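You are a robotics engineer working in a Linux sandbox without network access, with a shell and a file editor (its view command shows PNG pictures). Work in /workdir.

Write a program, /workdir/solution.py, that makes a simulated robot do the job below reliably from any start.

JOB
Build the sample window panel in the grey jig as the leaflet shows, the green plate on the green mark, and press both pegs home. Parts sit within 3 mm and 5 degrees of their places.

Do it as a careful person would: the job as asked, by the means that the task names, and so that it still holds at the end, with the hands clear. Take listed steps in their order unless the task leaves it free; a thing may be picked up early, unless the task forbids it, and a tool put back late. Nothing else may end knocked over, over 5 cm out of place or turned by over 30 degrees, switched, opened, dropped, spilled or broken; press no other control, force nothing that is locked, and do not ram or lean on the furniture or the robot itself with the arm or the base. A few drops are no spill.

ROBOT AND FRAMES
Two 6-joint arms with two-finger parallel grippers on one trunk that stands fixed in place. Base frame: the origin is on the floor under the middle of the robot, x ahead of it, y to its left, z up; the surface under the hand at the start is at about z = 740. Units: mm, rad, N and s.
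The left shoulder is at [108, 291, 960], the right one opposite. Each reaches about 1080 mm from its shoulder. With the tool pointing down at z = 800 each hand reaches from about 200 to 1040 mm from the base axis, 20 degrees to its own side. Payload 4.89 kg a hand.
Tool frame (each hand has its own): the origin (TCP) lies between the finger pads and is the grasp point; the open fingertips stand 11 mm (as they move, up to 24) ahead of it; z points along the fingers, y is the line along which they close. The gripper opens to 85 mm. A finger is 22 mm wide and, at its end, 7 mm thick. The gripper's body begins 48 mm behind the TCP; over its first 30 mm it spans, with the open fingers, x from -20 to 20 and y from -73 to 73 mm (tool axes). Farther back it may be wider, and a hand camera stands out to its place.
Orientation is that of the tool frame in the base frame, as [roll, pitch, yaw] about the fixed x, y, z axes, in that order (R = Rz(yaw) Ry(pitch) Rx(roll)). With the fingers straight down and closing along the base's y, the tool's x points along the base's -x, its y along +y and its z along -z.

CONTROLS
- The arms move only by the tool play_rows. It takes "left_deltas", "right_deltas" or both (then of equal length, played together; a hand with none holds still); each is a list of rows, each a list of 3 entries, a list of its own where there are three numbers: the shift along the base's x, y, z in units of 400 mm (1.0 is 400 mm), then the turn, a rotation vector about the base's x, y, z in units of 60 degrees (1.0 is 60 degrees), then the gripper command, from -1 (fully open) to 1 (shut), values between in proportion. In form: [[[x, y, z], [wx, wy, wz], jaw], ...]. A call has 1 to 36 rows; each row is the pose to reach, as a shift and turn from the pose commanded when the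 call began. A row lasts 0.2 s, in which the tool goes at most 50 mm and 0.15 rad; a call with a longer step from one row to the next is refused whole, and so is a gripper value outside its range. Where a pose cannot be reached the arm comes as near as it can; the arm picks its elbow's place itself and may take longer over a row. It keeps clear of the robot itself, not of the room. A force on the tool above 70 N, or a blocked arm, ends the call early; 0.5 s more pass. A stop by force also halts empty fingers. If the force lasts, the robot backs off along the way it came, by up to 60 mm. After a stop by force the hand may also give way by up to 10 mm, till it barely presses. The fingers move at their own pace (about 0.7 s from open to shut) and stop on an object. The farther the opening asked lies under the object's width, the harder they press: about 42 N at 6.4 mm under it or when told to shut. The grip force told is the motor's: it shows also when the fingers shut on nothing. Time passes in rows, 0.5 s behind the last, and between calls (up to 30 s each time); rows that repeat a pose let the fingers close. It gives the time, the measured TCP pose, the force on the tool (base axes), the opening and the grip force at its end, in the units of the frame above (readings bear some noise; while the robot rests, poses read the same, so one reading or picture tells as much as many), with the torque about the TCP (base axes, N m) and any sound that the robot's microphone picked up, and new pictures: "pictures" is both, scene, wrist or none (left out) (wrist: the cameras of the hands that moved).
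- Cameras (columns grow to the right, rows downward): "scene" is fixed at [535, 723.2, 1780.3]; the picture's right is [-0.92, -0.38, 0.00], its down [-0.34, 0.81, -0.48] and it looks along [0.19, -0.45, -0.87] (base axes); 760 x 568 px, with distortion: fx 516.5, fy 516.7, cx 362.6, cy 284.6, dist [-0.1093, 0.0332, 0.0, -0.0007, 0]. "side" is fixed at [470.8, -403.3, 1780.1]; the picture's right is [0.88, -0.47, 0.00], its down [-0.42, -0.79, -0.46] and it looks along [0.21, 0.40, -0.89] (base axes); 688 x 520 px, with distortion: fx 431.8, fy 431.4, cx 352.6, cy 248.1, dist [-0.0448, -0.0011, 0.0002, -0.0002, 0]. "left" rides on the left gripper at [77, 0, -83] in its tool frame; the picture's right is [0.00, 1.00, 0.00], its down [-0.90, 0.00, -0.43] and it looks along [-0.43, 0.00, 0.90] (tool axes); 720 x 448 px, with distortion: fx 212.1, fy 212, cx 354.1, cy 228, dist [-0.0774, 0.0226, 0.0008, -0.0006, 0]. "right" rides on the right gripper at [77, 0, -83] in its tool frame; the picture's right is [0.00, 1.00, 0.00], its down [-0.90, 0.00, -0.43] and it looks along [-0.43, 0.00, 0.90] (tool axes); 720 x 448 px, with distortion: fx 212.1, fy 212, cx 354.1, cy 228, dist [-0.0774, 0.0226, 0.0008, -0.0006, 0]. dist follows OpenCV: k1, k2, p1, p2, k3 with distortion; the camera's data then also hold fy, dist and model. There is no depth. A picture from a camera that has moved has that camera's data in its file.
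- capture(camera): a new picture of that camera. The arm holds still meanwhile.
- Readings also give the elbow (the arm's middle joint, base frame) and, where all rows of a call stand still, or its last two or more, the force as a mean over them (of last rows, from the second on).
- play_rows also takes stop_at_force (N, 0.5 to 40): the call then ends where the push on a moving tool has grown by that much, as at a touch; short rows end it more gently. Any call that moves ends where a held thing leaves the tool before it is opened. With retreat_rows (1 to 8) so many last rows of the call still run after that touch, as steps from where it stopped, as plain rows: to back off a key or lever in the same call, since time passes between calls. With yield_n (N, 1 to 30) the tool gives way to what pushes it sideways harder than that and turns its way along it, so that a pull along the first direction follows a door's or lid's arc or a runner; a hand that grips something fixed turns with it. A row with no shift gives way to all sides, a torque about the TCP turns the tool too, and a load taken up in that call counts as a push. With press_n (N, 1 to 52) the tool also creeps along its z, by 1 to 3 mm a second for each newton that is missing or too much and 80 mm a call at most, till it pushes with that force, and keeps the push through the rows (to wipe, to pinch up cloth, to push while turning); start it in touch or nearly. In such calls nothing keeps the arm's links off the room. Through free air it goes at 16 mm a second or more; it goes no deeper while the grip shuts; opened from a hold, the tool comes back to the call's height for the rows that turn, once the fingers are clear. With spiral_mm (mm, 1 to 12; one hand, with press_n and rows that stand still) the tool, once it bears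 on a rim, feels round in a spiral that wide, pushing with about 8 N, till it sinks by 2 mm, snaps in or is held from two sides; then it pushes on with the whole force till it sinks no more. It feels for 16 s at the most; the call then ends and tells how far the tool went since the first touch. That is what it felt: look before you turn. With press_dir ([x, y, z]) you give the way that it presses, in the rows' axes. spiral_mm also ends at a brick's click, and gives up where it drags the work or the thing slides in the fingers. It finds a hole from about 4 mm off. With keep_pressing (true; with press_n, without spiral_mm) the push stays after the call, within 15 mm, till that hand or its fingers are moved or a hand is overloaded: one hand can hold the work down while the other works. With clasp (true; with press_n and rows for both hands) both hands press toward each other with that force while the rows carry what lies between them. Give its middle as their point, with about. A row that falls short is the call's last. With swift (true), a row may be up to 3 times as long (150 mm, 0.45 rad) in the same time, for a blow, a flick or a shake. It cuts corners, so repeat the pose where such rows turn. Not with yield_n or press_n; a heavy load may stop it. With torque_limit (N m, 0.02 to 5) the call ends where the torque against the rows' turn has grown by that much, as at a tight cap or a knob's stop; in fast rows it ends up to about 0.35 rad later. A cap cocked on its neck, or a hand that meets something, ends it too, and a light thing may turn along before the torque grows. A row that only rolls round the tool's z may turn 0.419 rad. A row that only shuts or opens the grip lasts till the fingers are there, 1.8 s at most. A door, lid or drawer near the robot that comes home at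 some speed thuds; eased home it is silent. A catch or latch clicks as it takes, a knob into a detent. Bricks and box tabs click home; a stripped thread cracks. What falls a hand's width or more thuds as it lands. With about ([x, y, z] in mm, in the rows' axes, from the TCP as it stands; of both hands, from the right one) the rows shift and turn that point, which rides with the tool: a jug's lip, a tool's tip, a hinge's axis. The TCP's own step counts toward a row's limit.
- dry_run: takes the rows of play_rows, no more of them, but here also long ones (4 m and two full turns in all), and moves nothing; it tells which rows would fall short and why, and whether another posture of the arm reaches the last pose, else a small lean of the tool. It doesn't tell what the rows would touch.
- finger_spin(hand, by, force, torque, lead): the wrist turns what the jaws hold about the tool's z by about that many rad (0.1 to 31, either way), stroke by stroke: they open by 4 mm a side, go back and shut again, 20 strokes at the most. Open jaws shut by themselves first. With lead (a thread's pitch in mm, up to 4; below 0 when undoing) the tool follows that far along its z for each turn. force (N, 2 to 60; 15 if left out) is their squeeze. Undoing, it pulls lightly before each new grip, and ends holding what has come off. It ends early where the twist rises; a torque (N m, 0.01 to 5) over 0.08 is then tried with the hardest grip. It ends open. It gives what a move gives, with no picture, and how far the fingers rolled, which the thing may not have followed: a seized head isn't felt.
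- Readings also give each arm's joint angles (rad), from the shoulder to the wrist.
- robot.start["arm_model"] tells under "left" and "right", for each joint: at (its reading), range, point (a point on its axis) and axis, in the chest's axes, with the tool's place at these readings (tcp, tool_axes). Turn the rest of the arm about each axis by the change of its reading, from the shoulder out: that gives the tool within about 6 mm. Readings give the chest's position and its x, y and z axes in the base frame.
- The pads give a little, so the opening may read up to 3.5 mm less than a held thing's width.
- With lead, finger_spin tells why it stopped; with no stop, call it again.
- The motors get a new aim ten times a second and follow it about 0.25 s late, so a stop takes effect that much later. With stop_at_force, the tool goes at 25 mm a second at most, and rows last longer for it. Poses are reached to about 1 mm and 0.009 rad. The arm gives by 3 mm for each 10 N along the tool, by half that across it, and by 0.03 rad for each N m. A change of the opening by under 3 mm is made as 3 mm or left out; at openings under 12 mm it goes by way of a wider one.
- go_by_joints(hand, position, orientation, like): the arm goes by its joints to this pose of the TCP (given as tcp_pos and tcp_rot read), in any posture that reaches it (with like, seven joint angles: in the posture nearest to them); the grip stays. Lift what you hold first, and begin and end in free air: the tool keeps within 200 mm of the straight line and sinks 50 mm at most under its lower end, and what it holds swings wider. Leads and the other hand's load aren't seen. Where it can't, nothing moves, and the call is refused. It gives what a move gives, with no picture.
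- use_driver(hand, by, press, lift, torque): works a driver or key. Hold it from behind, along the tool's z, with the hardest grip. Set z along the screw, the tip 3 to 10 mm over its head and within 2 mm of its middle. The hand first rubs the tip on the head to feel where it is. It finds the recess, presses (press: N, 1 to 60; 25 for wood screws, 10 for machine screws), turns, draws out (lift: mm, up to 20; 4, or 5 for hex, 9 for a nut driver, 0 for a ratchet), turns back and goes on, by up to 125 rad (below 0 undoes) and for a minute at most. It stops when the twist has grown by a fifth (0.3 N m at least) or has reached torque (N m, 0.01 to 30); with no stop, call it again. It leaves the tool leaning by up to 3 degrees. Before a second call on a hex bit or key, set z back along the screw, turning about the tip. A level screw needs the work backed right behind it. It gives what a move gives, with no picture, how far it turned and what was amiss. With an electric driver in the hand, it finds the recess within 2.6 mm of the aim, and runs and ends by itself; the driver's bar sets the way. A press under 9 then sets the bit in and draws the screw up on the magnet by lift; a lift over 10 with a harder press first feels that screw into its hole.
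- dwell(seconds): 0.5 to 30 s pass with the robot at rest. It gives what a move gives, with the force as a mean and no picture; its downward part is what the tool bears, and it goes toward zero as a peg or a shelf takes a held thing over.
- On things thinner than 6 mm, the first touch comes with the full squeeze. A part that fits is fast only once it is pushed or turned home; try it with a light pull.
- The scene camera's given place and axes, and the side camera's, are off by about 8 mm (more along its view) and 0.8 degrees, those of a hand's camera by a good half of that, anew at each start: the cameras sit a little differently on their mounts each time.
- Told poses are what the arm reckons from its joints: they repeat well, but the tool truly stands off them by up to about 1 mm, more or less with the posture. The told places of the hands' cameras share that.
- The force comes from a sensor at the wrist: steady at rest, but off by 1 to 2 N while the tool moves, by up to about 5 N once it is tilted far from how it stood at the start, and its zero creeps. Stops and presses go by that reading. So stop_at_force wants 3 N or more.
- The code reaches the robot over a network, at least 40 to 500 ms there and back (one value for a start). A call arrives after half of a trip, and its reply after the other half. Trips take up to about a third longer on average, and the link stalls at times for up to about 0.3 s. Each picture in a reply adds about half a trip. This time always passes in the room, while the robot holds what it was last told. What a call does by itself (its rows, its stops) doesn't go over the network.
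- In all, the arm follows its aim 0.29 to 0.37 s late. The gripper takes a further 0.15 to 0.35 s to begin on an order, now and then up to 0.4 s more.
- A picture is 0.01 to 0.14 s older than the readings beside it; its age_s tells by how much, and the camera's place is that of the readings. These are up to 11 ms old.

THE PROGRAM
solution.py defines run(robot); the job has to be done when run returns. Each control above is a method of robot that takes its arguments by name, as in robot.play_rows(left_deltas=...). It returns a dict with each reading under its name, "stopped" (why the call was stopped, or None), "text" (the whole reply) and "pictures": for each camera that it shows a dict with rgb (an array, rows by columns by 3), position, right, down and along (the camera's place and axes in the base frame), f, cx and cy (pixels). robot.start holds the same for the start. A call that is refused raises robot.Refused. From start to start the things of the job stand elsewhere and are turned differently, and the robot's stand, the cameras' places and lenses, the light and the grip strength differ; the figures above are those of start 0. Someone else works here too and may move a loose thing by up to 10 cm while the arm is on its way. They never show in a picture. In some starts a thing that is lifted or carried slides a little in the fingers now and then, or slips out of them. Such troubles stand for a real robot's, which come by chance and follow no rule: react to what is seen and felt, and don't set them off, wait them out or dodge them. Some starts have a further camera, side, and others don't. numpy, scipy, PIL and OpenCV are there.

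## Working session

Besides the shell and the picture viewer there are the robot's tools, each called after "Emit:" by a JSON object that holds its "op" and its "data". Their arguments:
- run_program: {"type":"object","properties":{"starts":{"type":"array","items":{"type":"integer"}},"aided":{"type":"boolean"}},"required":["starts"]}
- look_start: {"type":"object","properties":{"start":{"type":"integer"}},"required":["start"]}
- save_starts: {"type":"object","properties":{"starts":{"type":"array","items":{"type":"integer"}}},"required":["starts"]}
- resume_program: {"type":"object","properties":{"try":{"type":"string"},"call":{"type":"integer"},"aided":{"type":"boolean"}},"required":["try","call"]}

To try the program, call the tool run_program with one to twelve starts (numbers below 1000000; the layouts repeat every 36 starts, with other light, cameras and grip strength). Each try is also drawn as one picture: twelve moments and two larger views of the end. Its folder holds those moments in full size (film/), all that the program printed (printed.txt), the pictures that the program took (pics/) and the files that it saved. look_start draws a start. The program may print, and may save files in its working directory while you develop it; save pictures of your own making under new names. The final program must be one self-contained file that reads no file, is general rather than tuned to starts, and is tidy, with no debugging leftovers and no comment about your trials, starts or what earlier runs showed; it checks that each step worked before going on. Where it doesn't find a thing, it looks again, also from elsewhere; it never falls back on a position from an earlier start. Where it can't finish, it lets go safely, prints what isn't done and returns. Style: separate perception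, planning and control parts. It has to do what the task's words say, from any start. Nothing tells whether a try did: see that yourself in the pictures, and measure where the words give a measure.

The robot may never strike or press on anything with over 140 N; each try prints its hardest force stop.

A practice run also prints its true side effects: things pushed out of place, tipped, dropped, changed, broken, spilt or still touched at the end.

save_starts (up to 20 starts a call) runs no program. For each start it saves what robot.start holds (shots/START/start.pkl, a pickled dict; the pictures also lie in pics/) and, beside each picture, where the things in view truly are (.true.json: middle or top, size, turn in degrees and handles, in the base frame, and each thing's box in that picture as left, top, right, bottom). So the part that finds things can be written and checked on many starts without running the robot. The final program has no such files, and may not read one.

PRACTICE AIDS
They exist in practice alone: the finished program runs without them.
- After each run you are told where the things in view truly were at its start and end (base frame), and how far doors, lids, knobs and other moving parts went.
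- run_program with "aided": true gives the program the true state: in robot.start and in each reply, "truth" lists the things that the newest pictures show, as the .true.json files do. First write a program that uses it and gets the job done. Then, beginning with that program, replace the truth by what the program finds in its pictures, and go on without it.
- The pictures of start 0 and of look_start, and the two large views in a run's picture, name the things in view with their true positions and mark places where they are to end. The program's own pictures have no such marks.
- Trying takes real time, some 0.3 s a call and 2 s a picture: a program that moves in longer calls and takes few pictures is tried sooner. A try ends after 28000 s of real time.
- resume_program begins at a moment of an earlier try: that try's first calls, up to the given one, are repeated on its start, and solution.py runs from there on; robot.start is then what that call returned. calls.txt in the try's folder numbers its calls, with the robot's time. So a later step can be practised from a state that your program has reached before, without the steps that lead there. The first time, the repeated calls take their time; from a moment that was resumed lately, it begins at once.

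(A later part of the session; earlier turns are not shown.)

```bash
cd /workdir && cat src/d_search.py src/e_scene.py
```

```text
# ======================================================================================
# Perception: searching the bench
# ======================================================================================

JIG_GREY = np.array([0.945, 1.0, 1.055])


def colours_at(view, points):
    """Balanced colours that a view shows at a two-dimensional array of points; NaN where it shows none."""
    pixels = view.project(points)
    colours = view.colours(pixels) * view.mount.balance
    colours[~view.shows(pixels) | (unit(view.eye - points)[..., 2] < 0.5)] = np.nan
    return colours


def patch(body, x, y, z, count=7):
    """A grid of points on a body."""
    return apply(body.T, grid(np.linspace(*x, count), np.linspace(*y, count), [z]))[None]


def median_colour(views, points):
    colours = np.concatenate([colours_at(view, points).reshape(-1, 3) for view in views])
    colours = colours[np.isfinite(colours[:, 0])]
    return np.median(colours, axis=0) if len(colours) else np.zeros(3)


def balance_colours(mount, views, jig):
    grey = median_colour(views, patch(jig, (-90, 90), (-110, 110), 0))
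    mount.balance = (mount.balance * JIG_GREY * grey.mean() / grey).astype(np.float32)


def hues(colours):
    """How warm and how green colours are."""
    red, green, blue = np.moveaxis(colours, -1, 0)
    total = red + green + blue + 10
    return (red - blue) / total, (green - red) / total


def material_of(colour):
    warm, green = hues(colour)
    if green > 0.025:
        return "green" if warm > 0.02 else "paint"
    if warm > 0.15 and green < -0.07:
        return "brown"
    return "pine" if warm > 0.015 else "other"


def woodiness(colours):
    """Brightness, dimmed where the colour is too cool for wood or cork."""
    return colours.max(-1) * np.clip((hues(colours)[0] + 0.02) / 0.04, 0.3, 1)


def greenness(colours):
    return 600 * np.clip(hues(colours)[1], 0, 0.3)


def brownness(colours):
    warm, green = hues(colours)
    return 1200 * np.clip(np.minimum(warm, -1.6 * green) - 0.04, 0, 0.12)


def in_brown(view):
    """The view with only its brownness left, in which the shaded side of a peg stands out from a dark table."""
    tinted = copy.copy(view)
    tinted.image = np.repeat(brownness(view.image * view.mount.balance)[..., None] / 2, 3, axis=2)
    return tinted


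class PlaneMap:
    """What all views agree on in a level plane: each cell holds the lowest value that any of them shows."""

    def __init__(self, views, z, area, feature, known=(), cell=2.5):
        self.corner, self.cell, self.z = np.array([area[0][0], area[1][0]]), cell, z
        xs, ys = np.arange(*area[0], cell), np.arange(*area[1], cell)
        points = np.stack(np.broadcast_arrays(xs[:, None], ys[None, :], z), -1)
        cells, values = points.reshape(-1, 3), np.full(points[..., 0].size, np.nan, np.float32)
        taller = [body for body in known if body.T[2, 3] > z + 10]
        for view in views:
            seen = feature(colours_at(view, points)).ravel()
            for body in taller:
                shown, local = np.flatnonzero(seen < np.nan_to_num(values, nan=np.inf)), inv(body.T)
                seen[shown[sight_blocked(body.shape.boxes, apply(local, view.eye), apply(local, cells[shown]))]] = np.nan
            values = np.fmin(values, seen)
        for body in known:
            values[box_distance(body.shape.boxes, apply(inv(body.T), cells)) < 3] = 0
        self.values = values.reshape(points.shape[:2])

    def search(self, inside, outside, spacing, most, turn_step=rad(3)):
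        """Poses at which all inside strips are high and all outside strips low, best first.

        Strips are (x range, y range) in the frame of the thing sought, which may be turned by half a turn.
        """
        strips = [grid(*[np.linspace(*span, int(np.clip(np.ptp(span) / 8, 2, 8))) for span in strip])
                  for strip in inside + outside]
        starts, sizes = np.cumsum([0] + [len(s) for s in strips[:-1]]), np.array([len(s) for s in strips])
        samples = np.concatenate(strips)
        border = int(norm(samples, axis=1).max() / self.cell) + 2
        seen = np.pad(np.isfinite(self.values), border).astype(np.float32)
        values = np.pad(np.nan_to_num(self.values), border).astype(np.float32)
        solid = norm(samples[:starts[len(inside)]], axis=1).min() < 30
        likely = cv2.blur(values, (5, 5)) > 45 if solid else np.pad(np.ones(self.values.shape, bool), border)
        rows, columns = np.nonzero(likely & (seen > 0))
        if not solid:
            rows, columns = (v[(rows % 2 == 0) & (columns % 2 == 0)] for v in (rows, columns))
        centres = rows * values.shape[1] + columns
        best, best_yaw = np.zeros(len(centres)), np.zeros(len(centres))
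        for yaw in np.arange(0, np.pi, turn_step):
            offsets = np.rint(samples @ expm(Z * yaw)[:2, :2].T / self.cell).astype(int) @ [values.shape[1], 1]
            cells = centres[:, None] + offsets
            counts = np.add.reduceat(seen.ravel()[cells], starts, axis=1)
            means = np.add.reduceat(values.ravel()[cells], starts, axis=1) / np.maximum(counts, 1)
            high, low = means[:, :len(inside)], means[:, len(inside):]
            score = 0.7 * (high.min(1) - low.max(1)) + 0.3 * (high.mean(1) - low.mean(1))
            score = score / (high.mean(1) + 40) * ((counts / sizes).min(1) > 0.3)
            best, best_yaw = np.maximum(best, score), np.where(score > best, yaw, best_yaw)
        places = (np.c_[rows, columns] - border) * self.cell + self.corner
        found = []
        while len(found) < most and len(best) and best.max() > 0.08:
            i = best.argmax()
            found.append(flat_pose(*places[i], self.z, best_yaw[i]))
            best[norm(places - places[i], axis=1) < spacing] = 0
        return found

    def rectangles(self, length, width, most):
        """Poses of bright rectangles of this size."""
        x, y = length / 2, width / 2
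        cuts = np.linspace(-x + 5, x - 5, 5)
        inside = [((a, b), (-y + 9, y - 9)) for a, b in zip(cuts, cuts[1:])]
        inside += [((-x + 5, x - 5), (s * (y - 6), s * (y - 4))) for s in (-1, 1)]
        inside += [((s * (x - 8), s * (x - 4)), (-y + 6, y - 6)) for s in (-1, 1)]
        outside = [((-x, x), (s * (y + 4), s * (y + 8))) for s in (-1, 1)]
        outside += [((s * (x + 4), s * (x + 9)), (-y + 4, y - 4)) for s in (-1, 1)]
        return self.search(inside, outside, 30, most)

    def boards(self, most):
        inside = [((s * 70, s * 172), (-92, 92)) for s in (-1, 1)] + [((-60, 60), (s * 68, s * 93)) for s in (-1, 1)]
        outside = [((-170, 170), (s * 106, s * 112)) for s in (-1, 1)]
        outside += [((s * 186, s * 192), (-90, 90)) for s in (-1, 1)] + [((-48, 48), (-54, 54))]
        return self.search(inside, outside, 40, most)

    def pegs(self, most):
        inside = [((x - 5, x + 5), (-2.5, 2.5)) for x in (-11, 0, 11)]
        outside = [((-20, 20), (s * 15, s * 19)) for s in (-1, 1)] + [((s * 26, s * 30), (-8, 8)) for s in (-1, 1)]
        return self.search(inside, outside, 20, most, rad(10))


def straight_edges(view):
    """The directions in which a view sees the two ends of each of its long straight edges."""
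    found = cv2.createLineSegmentDetector().detect(np.clip(view.image.mean(2), 0, 255).astype(np.uint8))[0]
    ends = np.zeros((1, 2, 2)) if found is None else found.reshape(-1, 2, 2)
    sights = view.sights(ends)
    return sights[(norm(ends[:, 0] - ends[:, 1], axis=1) > 30) & view.shows(ends).all(1) & (sights[..., 2] < 0).all(1)]


def lines_in_space(maps, heights, centre, radius):
    """Straight edges near a place that several views agree on, as their two ends, the most telling first."""
    pairs, shares, lines = grid(heights, heights)[..., None], np.linspace(0.08, 0.92, 6)[:, None], []
    for own in maps:
        for sights in straight_edges(own.view):
            ends = own.view.eye + sights * (pairs - own.view.eye[2]) / sights[:, 2:]
            ends = ends[(norm(ends[..., :2] - centre[:2], axis=2) < radius).all(1)]
            if len(ends):
                spans = ends[:, 1:] - ends[:, :1]
                support = mean_support(np.concatenate(
                    [other.at(apply(inv(other.view.T), ends[:, :1] + shares * spans), unit(spans) @ other.view.T[:3, :3])
                     for other in maps if other is not own], axis=1), 5)
                best = support.argmax()
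                lines.append((support[best] ** 3 * np.sqrt(norm(spans[best])), ends[best]))
    return [ends for _, ends in sorted(lines, key=lambda line: -line[0])]


def poses_along(shape, ends):
    """Poses of a shape that put one of its lengthwise edges on a line. None of them is upside down."""
    length, along = norm(ends[1] - ends[0]), unit(ends[1] - ends[0])
    spare = max(shape.size[0] - length, 0) / 2 + 4
    slides, rolls, ways = grid(np.arange(-spare, spare + 1, 5.0), rad(np.arange(0, 360, 5)), [-1, 1]).T
    line = pose(ends.mean(0), expm(turn_between(X, along)))
    corners = np.c_[slides, ways * shape.size[1] / 2, np.full(len(ways), shape.size[2] / 2)]
    poses = line @ pose(rotation=expm(X * rolls[:, None])) @ pose(corners)
    return np.where(poses[:, 2:3, 2:3] < 0, poses @ END_OVER_END, poses)


def find_ring(shape, centre, view, doubt):
    """The middle of a level ring that is expected near a point, or None. doubt is sideways and in height."""
    trials = []
    for start in grid([0, -0.8, 0.8], [0, -0.8, 0.8], [0]) * doubt[0]:
        ring = Body(shape, pose(centre + start))
        share = fit_pose(ring, [view], [doubt[0], *doubt, 1e-3, 1e-3, 1e-3], (6, 4, 3, 2))
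        trials.append((share - norm(start) / 100, ring.T[:3, 3]))
    share, found = max(trials, key=lambda trial: trial[0])
    return found if share > 0.65 else None


def find_jig(views, floor_z):
    """The jig as these views show it, or None."""
    plane = PlaneMap(views, floor_z, ((300, 1150), (-500, 700)), greenness)
    best, best_share = None, 0.45
    for mark in plane.rectangles(200, 37, 3):
        for yaw in (0, np.pi):
            jig = Body(JIG, mark @ flat_pose(0, 0, 0, yaw) @ pose((0, -PLATE_AT, 0)))
            share = fit_pose(jig, views, [20, 20, 20, 0.02, 0.02, 0.1], (12, 8, 5, 3, 2))
            if share > best_share and len(visible_edges(jig, views[-1])[0]) > 150:
                best, best_share = jig, share
    return best


def calibrate(mount, views, jig):
    """Fits a hand camera's mount and the jig's pose to views of the jig from several sides."""
    share = fit_pose(jig, views, [10, 10, 10, 1e-4, 1e-4, 0.05], (14, 10, 6, 4, 2, 2), mount=mount)
    balance_colours(mount, views, jig)
    return share



# ======================================================================================
# Perception: what is known of the bench
# ======================================================================================

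Kind = namedtuple("Kind", "name shape material count")
SOLE = Kind("sole plate", PLATE, "green", 1)
HEAD = Kind("head plate", PLATE, "pine", 1)
STUDS = Kind("stud", STUD, "pine", 2)
TRIMMERS = Kind("trimmer", TRIMMER, "pine", 2)
BLOCKS = Kind("insulation block", BLOCK, "brown", 2)
SHEATHING = Kind("board", BOARD, "pine", 1)
PEGS = Kind("peg", PEG, "brown", 2)
PEG_STAND = Kind("peg stand", STAND, "pine", 1)

CRISP_EDGES = ("top", "hole", "rim", "label", "mark")  # those that no shadow blurs
BATTEN_HEIGHT = 32.0
PANEL_HEIGHT = TIMBER_HEIGHT + BOARD_THICKNESS


class Part(Body):
    def __init__(self, kind, T):
        super().__init__(kind.shape, T)
        self.kind, self.seat, self.pressed = kind, None, False  # seat: the one that it has been put into

    @property
    def seated(self):
        return self.seat is not None

    @property
    def centre(self):
        return self.T[:3, 3]


def is_level(shape, T):
    """Whether a part lies the way it does on the table at the start."""
    return T[2, 2] > (0.95 if shape is PEG else 0.9993)


def lying(shape, T):
    """The pose of a part that lies level over a pose on some surface."""
    return T @ (PEG_LYING if shape is PEG else pose(Z * shape.size[2] / 2))


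def footing(shape, T):
    """The pose on its surface of a part that lies level."""
    return T @ inv(lying(shape, np.eye(4)))


def nearest_views(views, body, count=4):
    """The views that show most of a body, and largest."""
    def worth(view):
        shown = len(visible_edges(body, view, tags=CRISP_EDGES)[0])
        return shown * max(unit(view.eye - body.T[:3, 3])[2], 0) / norm(view.eye - body.T[:3, 3])
    return sorted(views, key=worth, reverse=True)[:count]


class Scene:
    def __init__(self, jig):
        self.jig, self.parts = jig, []
        self.failed_picks = []  # tool poses at which the fingers got no hold

    @property
    def floor_z(self):
        return self.jig.T[2, 3]

    @property
    def table_z(self):
        return self.floor_z - JIG_THICKNESS

    @property
    def bodies(self):
        return [self.jig] + self.parts

    def others(self, part):
        return [body for body in self.bodies if body is not part]

    @property
    def bench(self):
        """The x and y ranges in which parts may lie."""
        x, y = self.jig.T[:2, 3]
        return (x - 380, x + 470), (y - 700, y + 700)

    def surfaces(self, kind):
        """The heights at which a part of this kind may lie, the usual one first."""
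        others = {SHEATHING: [self.table_z, self.floor_z + TIMBER_HEIGHT], PEGS: [self.floor_z, self.floor_z + PANEL_HEIGHT]}.get(kind, [self.floor_z])
        return [self.table_z + BATTEN_HEIGHT * (kind is SHEATHING)] + others

    def seated(self, *kinds):
        return [part for part in self.parts if part.seated and (part.kind in kinds or not kinds)]

    def loose(self, *kinds):
        return [part for part in self.parts if not part.seated and (part.kind in kinds or not kinds)]

    def missing(self, kind):
        return kind.count - sum(part.kind is kind for part in self.parts)

    def is_stray(self, part):
        """Whether a loose part has fallen over, or onto the jig or another part."""
        return not is_level(part.shape, part.T) or footing(part.shape, part.T)[2, 3] > self.surfaces(part.kind)[0] + 5

    def neighbours(self, part):
        """The loose beams that leave no room for a finger beside a part, the nearest first."""
        gaps = {other: box_distance(part.shape.boxes, apply(inv(part.T) @ other.T, other.shape.bulk)).min()
                for other in self.loose(SOLE, HEAD, STUDS, TRIMMERS, BLOCKS) if other is not part}
        return sorted((other for other in gaps if gaps[other] < 45), key=gaps.get)

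    def discover(self, kind, views, area=None, surface=None):
        """Adds those parts of a kind that lie level in the views and that are not known yet."""
        surface, size = surface or self.surfaces(kind)[0], kind.shape.size
        if kind is PEGS:
            guesses = PlaneMap(views, surface + 10, area or self.bench, brownness, self.parts).pegs(8)
        else:
            plane = PlaneMap(views, surface + size[2], area or self.bench, woodiness, self.parts)
            guesses = plane.boards(2) if kind is SHEATHING else plane.rectangles(*size[:2], 5)
        for guess in guesses:
            part = Part(kind, lying(kind.shape, flat_pose(*guess[:2, 3], surface, yaw_of(guess))))
            if self.missing(kind) and all(norm(part.centre - other.centre) > min(size[1], 35) for other in self.parts):
                near = nearest_views(views, part)
                if self.refit(part, near, 6) and self.material(part, near) == kind.material:
                    self.parts.append(part)

    def depth_of(self, points):
        """How deep each point lies in the table or in a known thing; below zero where it is clear of all."""
        depth = self.table_z - points[:, 2]
        for body in self.bodies + [Body(LEAFLET, self.jig.T)]:
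            local = apply(inv(body.T), points)
            near = box_distance(body.shape.hull, local) < 10
            depth[near] = np.maximum(depth[near], -box_distance(body.shape.boxes, local[near]))
        return depth

    def discover_fallen(self, kind, views, place):
        """Adds a part that may lie any way up and lean on others. Straight edges that belong to nothing known give the lead."""
        shape, maps = kind.shape, [EdgeMap(view, 5) for view in views]
        samples = shape.samples[::len(shape.samples) // 70]
        leads, guesses = [], []
        for ends in lines_in_space(maps, self.table_z + np.r_[0:170:5.0, 170:310:10.0], place, 340):
            points = np.linspace(*ends, 5)
            known = np.median(self.depth_of(points)) > -4
            if len(leads) < 14 and not known and all(norm(np.cross(points - a, unit(b - a)), axis=1).max() > 4 for a, b in leads):
                leads.append(ends)
                poses = poses_along(shape, ends)
                inner = surface_points(shape.hull, 50) @ poses[:, :3, :3].transpose(0, 2, 1) + poses[:, None, :3, 3]
                depths = self.depth_of(inner.reshape(-1, 3)).reshape(len(poses), -1).max(1)
                poses = poses[(depths < 8) & (depths > -20)]
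                if len(poses):
                    scores = mean_support(np.concatenate([edges.support(samples, poses) for edges in maps], axis=1), 30)
                    guesses += [(poses[i], scores[i]) for i in np.argsort(-scores)[:20]]
        trials = []
        for guess in best_apart(*map(np.array, zip(*guesses)), shape, 6, 12) if guesses else []:
            rough = Body(shape, guess)
            fit_pose(rough, views, [8, 8, 8, 0.1, 0.05, 0.05], (6, 4, 3), self.bodies)
            for turn in (np.eye(4), HALF_TURN)[:1 + (shape in (PLATE, STUD))]:
                part = Part(kind, rough.T @ turn)
                share = fit_pose(part, views, [5, 5, 5, 0.1, 0.03, 0.03], (4, 3, 2), self.bodies)
                trials.append((share * (self.material(part, views) == kind.material), part))
        _dbg[:] = leads, guesses, trials
        share, part = max(trials, key=lambda trial: trial[0], default=(0, None))
        log("   fallen", kind.name, round(share, 2), part and show(part.T))
        if share > 0.55:
            self.parts.append(part)

    def examine(self, part, views):
        """Finds out how a beam or board is tilted, and which face of a plate bears the hole: one that shows none is down."""
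        fit_pose(part, views, [8, 8, 8, 0.1, 0.05, 0.05], (6, 4, 3, 2), self.bodies)
        if part.shape is PLATE:
            poses = sorted((part.T, part.T @ END_OVER_END), key=lambda T: T[2, 2])
            down, up = (fit_pose(Body(PLATE, T), views, [1, 1, 0.5, 1e-3, 1e-3, 1e-3], (3, 2), self.others(part), ("hole",))
                        for T in poses)
            part.T = poses[int(up > max(down, 0.45))]
            log("   hole shares", down, up)
        self.refit(part, views, 4)
        log("   found", part.kind.name, show(part.T))

    def discover_standing(self, seat, view):
        """Adds a peg that stands in its hole, upright or leaning."""
        head = find_ring(PEG_FACE, apply(seat, -X * (PEG.end + 15)), view, (8, 8))
        if head is not None and self.missing(PEGS):
            axis = unit(apply(seat, X * (PEG.neck + BOARD_THICKNESS / 2)) - head)
            peg = Part(PEGS, pose(head + axis * PEG.end, expm(turn_between(seat[:3, 0], axis)) @ seat[:3, :3]))
            if self.material(peg, [view]) == PEGS.material:
                self.parts.append(peg)

    def review(self, views, place, wanted):
        """Brings what is known of the loose parts round a place up to date, and looks there for a wanted kind."""
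        kinds = [wanted]
        for part in self.loose():
            near = box_distance(part.shape.hull, apply(inv(part.T), [place]))[0] < 170
            if near and not self.find_again(part, nearest_views(views, part)):
                self.parts.remove(part)
                kinds.append(part.kind)
        for kind in kinds:
            known = len(self.parts)
            for surface in self.surfaces(kind):
                if self.missing(kind):
                    self.discover(kind, views, [(value - 300, value + 300) for value in place[:2]], surface)
            if kind is not PEGS:
                if self.missing(kind):
                    self.discover_fallen(kind, views, place)
                for part in self.parts[known:]:
                    self.examine(part, views)

    @staticmethod
    def material(part, views):
        """What the face of a part that is turned up seems to be made of."""
        if part.kind is PEGS:
            spots = patch(part, (-15, 12), (-2, 2), 5) if is_level(PEG, part.T) else patch(part, (-PEG.end,) * 2, (-6, 6), 0)
            return material_of(median_colour(views, spots))
        axis, half = np.abs(part.T[2, :3]).argmax(), part.shape.size / 2
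        points = grid(np.linspace(0.4, 0.8, 7) if part.kind is SHEATHING else np.linspace(0.2, 0.4, 7),
                      *[np.linspace(-0.3, 0.3, 4)] * 2) * half
        points[:, axis] = half[axis] * np.sign(part.T[2, axis])
        return material_of(median_colour(views, apply(part.T, points)[None]))

    def refit(self, part, views, reach=8, widely=False):
        """Fits a loose part anew, where it may have been shifted a little. Tells whether the views show it there."""
        guesses, level = [part.T], is_level(part.shape, part.T)
        if level and part.shape in (PLATE, STUD, PEG):
            guesses.append(lying(part.shape, footing(part.shape, part.T) @ HALF_TURN))
        if widely:
            guesses = [shifted(T, offset) for T in guesses for offset in circle(9, 8)]
        doubt = [10, 10, 1.0, 0.003, 0.003, 0.5 if part.kind is PEGS else 0.1] if level else [6, 6, 1.5, 0.02, 0.01, 0.06]
        trials = [Body(part.shape, T) for T in guesses]
        views = [in_brown(view) for view in views] if part.kind is PEGS else views
        shares = [fit_pose(trial, views, doubt, (reach, reach / 2, 3, 2), self.others(part), CRISP_EDGES if level else None)
                  for trial in trials]
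        if max(shares) < (0.62 if level else 0.5) + 0.12 * widely:
            return False
        part.T = trials[np.argmax(shares)].T
        if level:
            foot = footing(part.shape, part.T)
            surface = min(self.surfaces(part.kind), key=lambda z: abs(z - foot[2, 3]))
            if abs(surface - foot[2, 3]) < 4:
                part.T = lying(part.shape, flat_pose(*foot[:2, 3], surface, yaw_of(foot)))
        return True

    def find_again(self, part, views):
        return self.refit(part, views) or self.refit(part, views, widely=True)

    def refit_seated(self, part, views):
        """Measures a part that has been put into the jig. Tells whether the views show it there."""
        before = part.T
        share = fit_pose(part, views, [3, 3, 3, 0.004, 0.03, 0.02], (6, 3, 2, 2), self.bodies, CRISP_EDGES)
        if share < 0.6:
            part.T = before
        return share >= 0.6
```

```bash
cd /workdir && cat src/f_kinematics.py src/g_planning.py
```

```text
# ======================================================================================
# Planning: reach, paths, grasps
# ======================================================================================

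TRUNK_FRONT = 280.0  # the wrists stay ahead of this


class Kinematics:
    """Closed-form reach of one arm, from the model that the robot tells."""

    def __init__(self, model, chest):
        points, axes, tcp = np.array(model["point"]), np.array(model["axis"]), np.array(model["tcp"])
        pitch_axis, pointing = axes[1], np.array(model["tool_axes"])[2]

        def in_arm_plane(vector):
            return norm(vector - pitch_axis * (vector @ pitch_axis))

        self.mirror = np.array([1, np.sign(points[0, 1]), 1])
        self.base = points[0] + chest
        self.hand = (tcp - points[5]) @ pointing
        wrist = tcp - self.hand * pointing
        self.upper, self.fore = in_arm_plane(points[3] - points[1]), in_arm_plane(points[4] - points[3])
        self.link, self.sideways = in_arm_plane(wrist - points[4]), abs((wrist - points[0]) @ pitch_axis)
        self.roll_limit = model["range"][6][1]

    def solve(self, T):
        """The arm's heading, the last joint's angle, the reach to spare and the wrist link's direction."""
        tool_x, tool_y, pointing = T[:3, :3].T * self.mirror
        wrist = (T[:3, 3] - self.base) * self.mirror - self.hand * pointing
        radius = np.sqrt(max(wrist[0] ** 2 + wrist[1] ** 2 - self.sideways ** 2, 1.0))
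        heading = np.arctan2(wrist[1], wrist[0]) + np.arctan2(self.sideways, radius)
        outward = np.array([np.cos(heading), np.sin(heading), 0])
        pitch = np.arctan2(-pointing[2], pointing @ outward)
        link = outward * np.sin(pitch) + Z * np.cos(pitch)
        stretch = np.hypot(radius - self.link * np.sin(pitch), wrist[2] - self.link * np.cos(pitch))
        roll = np.arctan2(-self.mirror[1] * link @ tool_y, -link @ tool_x)
        spare = min(self.upper + self.fore - stretch, stretch - 250, radius - 280, self.base[0] + wrist[0] - TRUNK_FRONT)
        return heading, roll, spare, link * self.mirror

    def wrist_spheres(self, T):
        """Centres and radii of spheres that fill the wrist at a tool pose."""
        heading, _, _, link = self.solve(T)
        sideways = np.array([-np.sin(heading), np.cos(heading), 0]) * self.mirror
        wrist = T[:3, 3] - self.hand * T[:3, 2]
        centres = [wrist + T[:3, 2] * s for s in (90, 45, 0, -25)] + [wrist - link * self.link / 2]
        centres += [wrist - link * self.link + sideways * s for s in (0, 45, 90, 135)] + [wrist - link * (self.link + 25)]
        return np.array(centres), 44.0

    def reaches(self, T, spare=6.0):
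        _, roll, left_over, _ = self.solve(T)
        return left_over >= spare and abs(roll) < self.roll_limit - 0.08

    def coordinates(self, T):
        """Position, lean and a yaw that is continuous over the last joint's range."""
        lean = turn_between(-Z, T[:3, 2])
        heading, roll, _, _ = self.solve(T)
        about = self.mirror[1] * (roll + heading)
        return np.r_[T[:3, 3], lean[:2], about + wrap(yaw_of(expm(-lean) @ T[:3, :3] @ DOWN) - about)]

    def line(self, start, goal, shift=45.0, turn=0.14, ease=True):
        """Tool poses from start to goal, at most shift and turn apart."""
        a, b = self.coordinates(start), self.coordinates(goal)
        span = b - a
        rows = max(norm(span[:3]) / shift, (norm(span[3:5]) + abs(span[5])) / turn)
        count = max(1, int(np.ceil(rows + (2 if ease and rows > 1 else 0))))
        paces = np.minimum(np.minimum(np.arange(1, count + 1), np.arange(count, 0, -1)) / 3, 1) if ease else np.ones(count)
        steps = a + span * (np.cumsum(paces) / paces.sum())[:, None]
        return [pose(c[:3], expm([c[3], c[4], 0]) @ expm(Z * c[5]) @ DOWN) for c in steps]


def tool_pose(position, yaw=0.0, pitch=0.0, roll=0.0):
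    """The tool pointing down, turned by yaw; a positive pitch leans its tip away from its camera."""
    return pose(position, expm(Z * yaw) @ expm(-Y * pitch) @ expm(X * roll) @ DOWN)


DETOURS = (0, 0), (30, 0), (30, 70), (30, -90), (90, 0), (90, 160), (90, -150), (170, 0), (170, 250)  # higher, nearer


def clearance(scene, points, radii=0.0, without=None, enough=30.0):
    """How far spheres stay from the table and from all on it, but for one part."""
    radii = np.broadcast_to(radii, len(points))
    least = min(enough, (points[:, 2] - radii).min() - scene.table_z)
    middle = points.mean(0)
    spread = (norm(points - middle, axis=1) + radii).max()
    for body in scene.bodies + [Body(LEAFLET, scene.jig.T)]:
        to_body = inv(body.T)
        if body is without or box_distance(body.shape.hull, apply(to_body, [middle]))[0] > spread + least:
            continue
        local = apply(to_body, points)
        near = box_distance(body.shape.hull, local) - radii < least
        if near.any():
            least = min(least, (box_distance(body.shape.boxes, local[near]) - radii[near]).min())
    return least


def arm_clearance(scene, arm, tool, opening, without=None):
    """How far the hand and the wrist stay from everything but one part."""
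    hand = clearance(scene, apply(tool, hand_bulk(round(opening))), without=without)
    return min(hand, clearance(scene, *arm.kinematics.wrist_spheres(tool), without) - 8)


def part_clearance(scene, part, T):
    return clearance(scene, apply(T, part.shape.bulk), without=part)


def within_reach(arm, tool, spare=10.0):
    """The pose itself, or the nearest one in line with the arm's base that it reaches."""
    inward = unit((arm.kinematics.base - tool[:3, 3]) * [1, 1, 0])
    for distance in sorted(np.arange(-150, 400, 5.0), key=abs):
        if arm.kinematics.solve(shifted(tool, inward * distance))[2] >= spare:
            return shifted(tool, inward * distance)
    return tool


def plan_route(scene, arm, start, goal, opening, held=None, hold=None):
    """Rows that take the hand, with what it holds, to a pose without touching anything; None if there are none."""
    def room(tool):
        hand = arm_clearance(scene, arm, tool, opening, held)
        return min(hand, part_clearance(scene, held, tool @ hold)) if held else hand

    def waypoint(tool, z, pull):
        inward = unit((arm.kinematics.base - tool[:3, 3]) * [1, 1, 0])
        return within_reach(arm, shifted(tool, Z * (z - tool[2, 3]) + inward * pull))

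    need = min(20.0, room(start) - 1, room(goal) - 1)
    top = max(start[2, 3], goal[2, 3])
    detours = [[]] + [[waypoint(start, top + lift, pull), waypoint(goal, top + lift, pull)] for lift, pull in DETOURS]
    for detour in detours:
        stops = [start] + detour + [goal]
        rows = [T for a, b in zip(stops, stops[1:]) if norm(difference(a, b)) > 1e-6 for T in arm.kinematics.line(a, b)]
        if all(arm.kinematics.solve(T)[2] > 0 for T in rows) and all(room(T) >= need for T in rows):
            return rows
    return None


def parking(arm):
    return tool_pose(np.array([420, 540, 1050]) * arm.kinematics.mirror)


Grasp = namedtuple("Grasp", "tool width opening face cost")  # in the part's frame; face: the side the hand comes from
Move = namedtuple("Move", "arm part grasp start goal cost final")
LIFT = 85.0  # how far a part is raised to clear its neighbours
PEG_START = 16.0  # how deep a peg is set into its hole before it is let go
TOLERANCE = 3.0


def beam_grasps(kind, fetching):
    """Ways to hold a beam, or the board by a rail. Those for fetching it need not be fit for seating it."""
    sites, depths, pitches = [(s, 0, abs(s) / 14) for s in (0, -18, 18, -36, 36)], {28.0: 0, 16.0: 2.5}, (0, 8, 16, 24)
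    if kind is SHEATHING:
        sites, depths, pitches = [(s, side * 80.75, abs(s) / 14) for s in (0, -25, 25) for side in (-1, 1)], {7.5: 0}, (0, 10)
    elif kind is BLOCKS and not fetching:
        sites, depths, pitches = sites[:3], {11.0: 0}, (0, 8)
    leans = [(sign * pitch, 0) for pitch in pitches + (34, 45) * fetching for sign in (1, -1)][1:]
    if fetching:
        leans += [(pitch, roll) for pitch in (0, -20, 20, -35, 35) for roll in (-8, 8, -15, 15, -22, 22)]
    for quarter in range(4 if fetching else 1):
        side = pose(rotation=expm(X * quarter * np.pi / 2))
        width, height = np.abs(kind.shape.size @ side[:3, 1:3])
        width = 38.5 if kind is SHEATHING else width
        for (x, y, site_cost), depth, (pitch, roll), yaw, gap in itertools.product(sites, depths, leans, (0, np.pi), (5, 3)):
            tool = tool_pose((x, y, height / 2 - depth), yaw, rad(pitch), rad(roll)) @ pose((0, 0, -finger_tip(width)))
            opening = (width + 2 * gap) / np.cos(rad(roll)) + 1.5 * depth * np.sin(rad(abs(roll)))
            cost = site_cost + depths[depth] + abs(pitch) / 6 + abs(roll) / 2.5 + (gap < 5)
            if opening < 85:
                yield Grasp(side @ tool, width, opening, side[:3, 2], cost)


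def peg_grasps(fetching):
    """Ways to hold a lying peg: to seat it, by its head and leaning toward its tip; to fetch it, also end to end."""
    head = apply(PEG_LYING, X * (PEG_HEAD - PEG.size[0]) / 2)
    if fetching:
        sites = (head, 0, 2 * PEG_HEAD_RADIUS, 0), (Z * head[2], 90, PEG.size[0], 2)
        leans = itertools.product((0, -12, 12, -24, 24, -35, 35, -45, 45, -52, 52), (0, -9, 9), (0, -16, 16))
        ways = [(site, yaw + skew, width, lean, roll, cost + abs(lean) / 12 + abs(roll) / 3 + abs(skew) / 4)
                for (lean, roll, skew), (site, yaw, width, cost) in itertools.product(leans, sites) if not (yaw and roll)]
    else:
        ways = [(head, 0, 2 * PEG_HEAD_RADIUS, lean, 0, abs(lean - 42) / 5) for lean in (42, 48, 35, 28, 22)]
    for (site, yaw, width, lean, roll, cost), back, gap in itertools.product(ways, (0, 1), (7, 4.5)):
        pitch, aside = rad(lean) * (-1) ** back, np.clip(lean / 10, -4, 4) * (-1) ** back
        low = (11 - abs(aside)) * abs(np.sin(pitch)) + (width / 2 + gap + 8) * abs(np.sin(rad(roll))) * np.cos(pitch)
        ahead = (site[2] - 2 - low) / np.cos(pitch)
        tool = tool_pose(site, rad(yaw) + back * np.pi, pitch, rad(roll)) @ pose((-aside, 0, ahead - finger_tip(width)))
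        yield Grasp(inv(PEG_LYING) @ tool, width, width + 2 * gap, None, cost + 0.1 * back + (gap < 7))


@functools.lru_cache(maxsize=None)
def grasps_of(kind, fetching):
    return sorted(peg_grasps(fetching) if kind is PEGS else beam_grasps(kind, fetching), key=lambda grasp: grasp.cost)


def way_out(T, grasp):
    """The direction in which the open hand leaves a part at T."""
    return Z if grasp.face is None else T[:3, :3] @ grasp.face


def hold_of(grasp, tool=None):
    """The part's pose in the tool frame once the pads have squared it up; tool is where they truly shut on it."""
    held = inv(grasp.tool if tool is None else tool)
    across = grasp.tool[:3, 1] if grasp.face is None else np.rint(grasp.tool[:3, 1] * 0.75)
    site = apply(held @ grasp.tool, Z * finger_tip(grasp.width))
    return nudged(pose(site), np.r_[0, -site[1], 0, turn_between(held[:3, :3] @ across, Y)]) @ pose(-site) @ held


def can_work_at(scene, arm, part, tool, opening, out=Z):
    """Whether the hand can come to a pose against the direction out, open that wide, and rise from it again."""
    poses = [shifted(tool, offset) for offset in (0, out * 25, out * LIFT, Z * LIFT)]
    return (all(arm.kinematics.reaches(T, 6) for T in poses)
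            and all(arm_clearance(scene, arm, T, opening, part) > (0.3 if part.kind is PEGS else 1.2) for T in poses))


def release_height(part):
    """How far above its seat a part is let go. The fingers do not fit into a bay, nor under a peg's head."""
    return {BLOCKS: 16.0, PEGS: PEG_SHANK - PEG_START}.get(part.kind, 0.0)


def can_release(scene, arm, part, grasp, goal, hold, final):
    tool = shifted(goal, Z * release_height(part) * final) @ inv(hold)
    return can_work_at(scene, arm, part, tool, grasp.width + 8, way_out(goal, grasp))


def can_come_to(scene, arm, grasp, T):
    """Whether the open hand has a way between its parking place and a part at T."""
    hover = shifted(T @ grasp.tool, way_out(T, grasp) * LIFT)
    return plan_route(scene, arm, parking(arm), hover, grasp.opening) is not None


def can_carry(scene, move):
    arm, part, grasp = move[:3]
    hold = hold_of(grasp)
    ends = [shifted(tool, Z * LIFT) for tool in (move.start @ grasp.tool, move.goal @ inv(hold))]
    return (can_release(scene, arm, part, grasp, move.goal, hold, move.final)
            and plan_route(scene, arm, *ends, grasp.width, part, hold) is not None and can_come_to(scene, arm, grasp, move.goal))


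def plan_direct(scene, arms, part, start, goals, final):
    """The best single move of a part from start to one of the goal poses, or None."""
    if min(part_clearance(scene, part, shifted(start, Z * rise)) for rise in (15, 35, 60)) < -4:
        return None
    for grasp in grasps_of(part.kind, not final):
        pick = start @ grasp.tool
        if pick[2, 2] > -0.55 or all(goal[2, :3] @ grasp.tool[:3, 2] > -0.5 for goal in goals):
            continue
        if any(norm(difference(pick, failed) * [1, 1, 1, 60, 60, 60]) < 16 for failed in scene.failed_picks):
            continue
        able = [arm for arm in arms if arm.kinematics.reaches(pick)]
        if not able or box_distance(part.shape.boxes, apply(grasp.tool, hand_bulk(round(grasp.opening)))).min() < 1:
            continue
        hold, out = hold_of(grasp), way_out(start, grasp)
        able = [arm for arm in able if can_work_at(scene, arm, part, pick, grasp.opening, out)]
        options = []
        for arm, goal in itertools.product(able, goals):
            place = goal @ inv(hold)
            if place[2, 2] < -0.5 and arm.kinematics.reaches(place):
                turn = abs(arm.kinematics.solve(pick)[1] - arm.kinematics.solve(place)[1])
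                options.append((turn + norm(place[:3, 3] - arm.kinematics.base) / 300, arm, goal))
        if options and part_clearance(scene, part, shifted(pick @ hold, Z * LIFT)) > 3:
            able = [arm for arm in {option[1] for option in options} if can_come_to(scene, arm, grasp, start)]
            for _, arm, goal in sorted(options, key=lambda option: option[0]):
                move = Move(arm, part, grasp, start, goal, grasp.cost, final)
                if arm in able and can_carry(scene, move):
                    return move
    return None


# How a beam may rest on the table, by the number of quarter turns in the hand that bring it upright from there.
RESTS = [[np.zeros(3)], [Y * np.pi / 2, -Y * np.pi / 2], [X * np.pi / 2, -X * np.pi / 2, X * np.pi]]


def staging_places(scene, part, turns=0):
    """Free places on the table in front of the jig, where both arms reach a part."""
    yaws = (90, -90, 60, -60, 120, -120) + (0, 180, 30, -30, 150, -150) * (turns == 1 or part.kind is PEGS)
    for y, yaw, rest in itertools.product((0, 120, -120, 240, -240), yaws, RESTS[turns]):
        foot = scene.jig.T @ flat_pose(-235, y, -JIG_THICKNESS, rad(yaw))
        height = np.abs(expm(rest)[2]) @ part.shape.size / 2
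        T = foot @ pose(Z * height, expm(rest)) if turns else lying(part.shape, foot)
        around = apply(T, part.shape.bulk) * [1, 1, 0] + Z * (scene.table_z + 30)
        if clearance(scene, around, without=part) > 25:
            yield T


def plan_aside(scene, arms, part):
    """A move that only takes a part out of the way, or None."""
    for turns in range(len(RESTS)):
        move = plan_direct(scene, arms, part, part.T, list(staging_places(scene, part, turns)), False)
        if move:
            return move
    return None


def plan_move(scene, arms, part, goals, start=None, most_turns=2):
    """The next move of a part toward one of its goals: straight there, or first to a better place or way up."""
    start = part.T if start is None else start
    best = None
    if part.kind is SHEATHING or is_level(part.shape, start):
        best = plan_direct(scene, arms, part, start, goals, True)
    if part.kind is SHEATHING or (best and best.cost < 5):
        return best
    for turns in range(1 if best or part.kind is PEGS else most_turns + 1):
        places = list(itertools.islice(staging_places(scene, part, turns), 26)) if most_turns >= 0 else []
        for _ in range(8):
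            fetch = plan_direct(scene, arms, part, start, places, False) if places else None
            if not fetch:
                break
            onward = plan_move(scene, arms, part, goals, fetch.goal, turns - 1)
            if onward and (turns or onward.cost < 5):
                cost = fetch.cost + onward.cost + 4
                return best if best and best.cost <= cost else fetch._replace(cost=cost)
            places = [place for place in places if place is not fetch.goal]
    return best


def seats_of(scene, kind):
    """The poses in which a next part of this kind belongs, from the measured parts that take it."""
    def spanning(a, b):
        """The pose midway between two points, its x axis from the first to the second."""
        return flat_pose(*(a + b)[:2] / 2, kind.shape.size[2] / 2, np.arctan2(*(b - a)[1::-1]))

    def notch(part, distance, axis, side):
        """The middle of the floor of that notch of a seated part which lies on the given side."""
        floors = [(end * distance, TIMBER_WIDTH / 2 - NOTCH_DEPTH, 0) for end in (-1, 1)]
        return max(apply(inv(scene.jig.T) @ part.T, floors), key=lambda point: point[axis] * side)

    def in_order(parts, axis):
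        return sorted(parts, key=lambda part: (inv(scene.jig.T) @ part.T)[axis, 3])

    if kind in (SOLE, HEAD):
        seats = [flat_pose(0, 0, 0, np.pi * (kind is SOLE)) @ pose((0, -PLATE_AT, TIMBER_HEIGHT / 2))]
    elif kind is STUDS:
        plates = in_order(scene.seated(SOLE, HEAD), 1)
        seats = [spanning(*[notch(plate, STUD_AT, 0, side) for plate in plates][::side]) for side in (1, -1)]
    elif kind is TRIMMERS:
        studs = in_order(scene.seated(STUDS), 0)
        seats = [spanning(*[notch(stud, TRIMMER_AT, 1, side) for stud in studs]) for side in (1, -1)]
    elif kind is BLOCKS:
        frame = [(inv(scene.jig.T) @ part.T)[:3, 3] for part in scene.seated(SOLE, HEAD, TRIMMERS)]
        x = np.mean([(inv(scene.jig.T) @ stud.T)[0, 3] for stud in scene.seated(STUDS)])
        seats = [flat_pose(x, np.mean([p[1] for p in frame if p[1] * side > 0]), kind.shape.size[2] / 2) for side in (1, -1)]
    elif kind is PEGS:
        holes = apply(inv(scene.jig.T) @ scene.seated(SHEATHING)[0].T, [(s * PLATE_AT, 0, 0) for s in (-1, 1)])
        home = pose(Z * (PANEL_HEIGHT + (PEG_HEAD - PEG_SHANK) / 2), expm(Y * np.pi / 2))
        seats = [flat_pose(*hole[:2], 0, yaw) @ home for hole in holes for yaw in rad(np.arange(0, 360, 30))]
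    else:
        holes = [(inv(scene.jig.T) @ plate.T)[:3, 3] for plate in scene.seated(SOLE, HEAD)]
        seats = [shifted(spanning(*holes), Z * TIMBER_HEIGHT)]
    seats = [scene.jig.T @ seat for seat in seats]
    seats = [seat for seat in seats if all(norm(seat[:3, 3] - part.centre) > 30 for part in scene.seated(kind))]
    return seats if kind.shape in (PLATE, STUD, PEG) else seats + [seat @ HALF_TURN for seat in seats]


def off_seat(part, seat):
    """How far the two ends of a part's top lie from where they belong."""
    x, _, z = part.shape.size / 2
    ends = [(-x, 0, 0), (x, 0, 0)] if part.kind is PEGS else [(25 - x, 0, z), (x - 25, 0, z)]
    return apply(part.T, ends) - apply(seat, ends)


def seat_taken(scene, part, partly):
    """The free seat in which a part lies, or None. With partly, it need not be right down."""
    depth = {PLATE: POCKET_DEPTH, PEG: PEG_SHANK - BOARD_THICKNESS, BOARD: 0}.get(part.shape, TIMBER_HEIGHT)
    for seat in seats_of(scene, part.kind):
        if (np.abs(off_seat(part, seat)) < [TOLERANCE, TOLERANCE, max(depth * partly - 4, TOLERANCE)]).all():
            return seat
    return None


def board_misfit(scene, hole):
    """How far the board has to be drawn to bring one of its holes over the plate's. A first peg fixes it lengthwise."""
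    axes = scene.seated(SHEATHING)[0].T[:3, :3]
    plate = min(scene.seated(SOLE, HEAD), key=lambda plate: norm(plate.centre - hole))
    return axes @ ((plate.centre - hole) @ axes * [not scene.seated(PEGS), 1, 0])


class Entry:
    """Poses of a part that is cocked over a close seat, so that the bottom corner toward a given point leads."""

    def __init__(self, part, seat, toward):
        self.seat, self.length = seat, part.shape.size[0]
        self.rim = POCKET_DEPTH if part.shape is PLATE else TIMBER_HEIGHT
        self.signs = np.where(apply(inv(seat), toward)[:2] < 0, -1, 1)
        self.corner = part.shape.size / 2 * [*self.signs, -1]
        self.outward = (seat[:3, :2] * self.signs).T

    def pose(self, along, across, depth, rise=0.0, roll=0.0):
        """The corner lies that far outward of its place and under the rim; the other end is raised by rise."""
        turn = expm([-self.signs[1] * roll, self.signs[0] * rise / self.length, 0])
        return self.seat @ pose(self.corner + [*self.signs * [along, across], self.rim - depth], turn) @ pose(-self.corner)


def straight(start, end, count=3, rest=3):
    """Poses in even steps from start to end, and some more in which the arm comes to rest."""
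    return [nudged(start, difference(end, start) * min(i / count, 1)) for i in range(1, count + rest + 1)]


def rocking(start, end, length, sway=1.7, stride=1.3):
    """Poses that walk a part down a close fit from start to end.

    An end that rubs on its wall catches there. So the part is leaned against each end wall in turn,
    and only its free end is lowered.
    """
    step = difference(end, start)
    strokes = int(np.ceil(max(norm(step[:3]) / stride, 2)))
    rows, tilt = [start], 0.0
    for i in range(strokes):
        side = (-1) ** i
        rows += straight(rows[-1], nudged(start, step * i / strokes) @ on_foot(side * sway, tilt), 2, 0)
        tilt = -side * stride / length
        rows += straight(rows[-1], nudged(start, step * (i + 1) / strokes) @ on_foot(side * sway, tilt), 1, 1)
    return rows[1:] + straight(rows[-1], end, 2, 2)


def on_foot(shift, tilt):
    """A lengthwise shift of a part's underside, and a tilt about it."""
    return pose((shift, 0, -TIMBER_HEIGHT / 2), expm(Y * tilt)) @ pose(Z * TIMBER_HEIGHT / 2)
```

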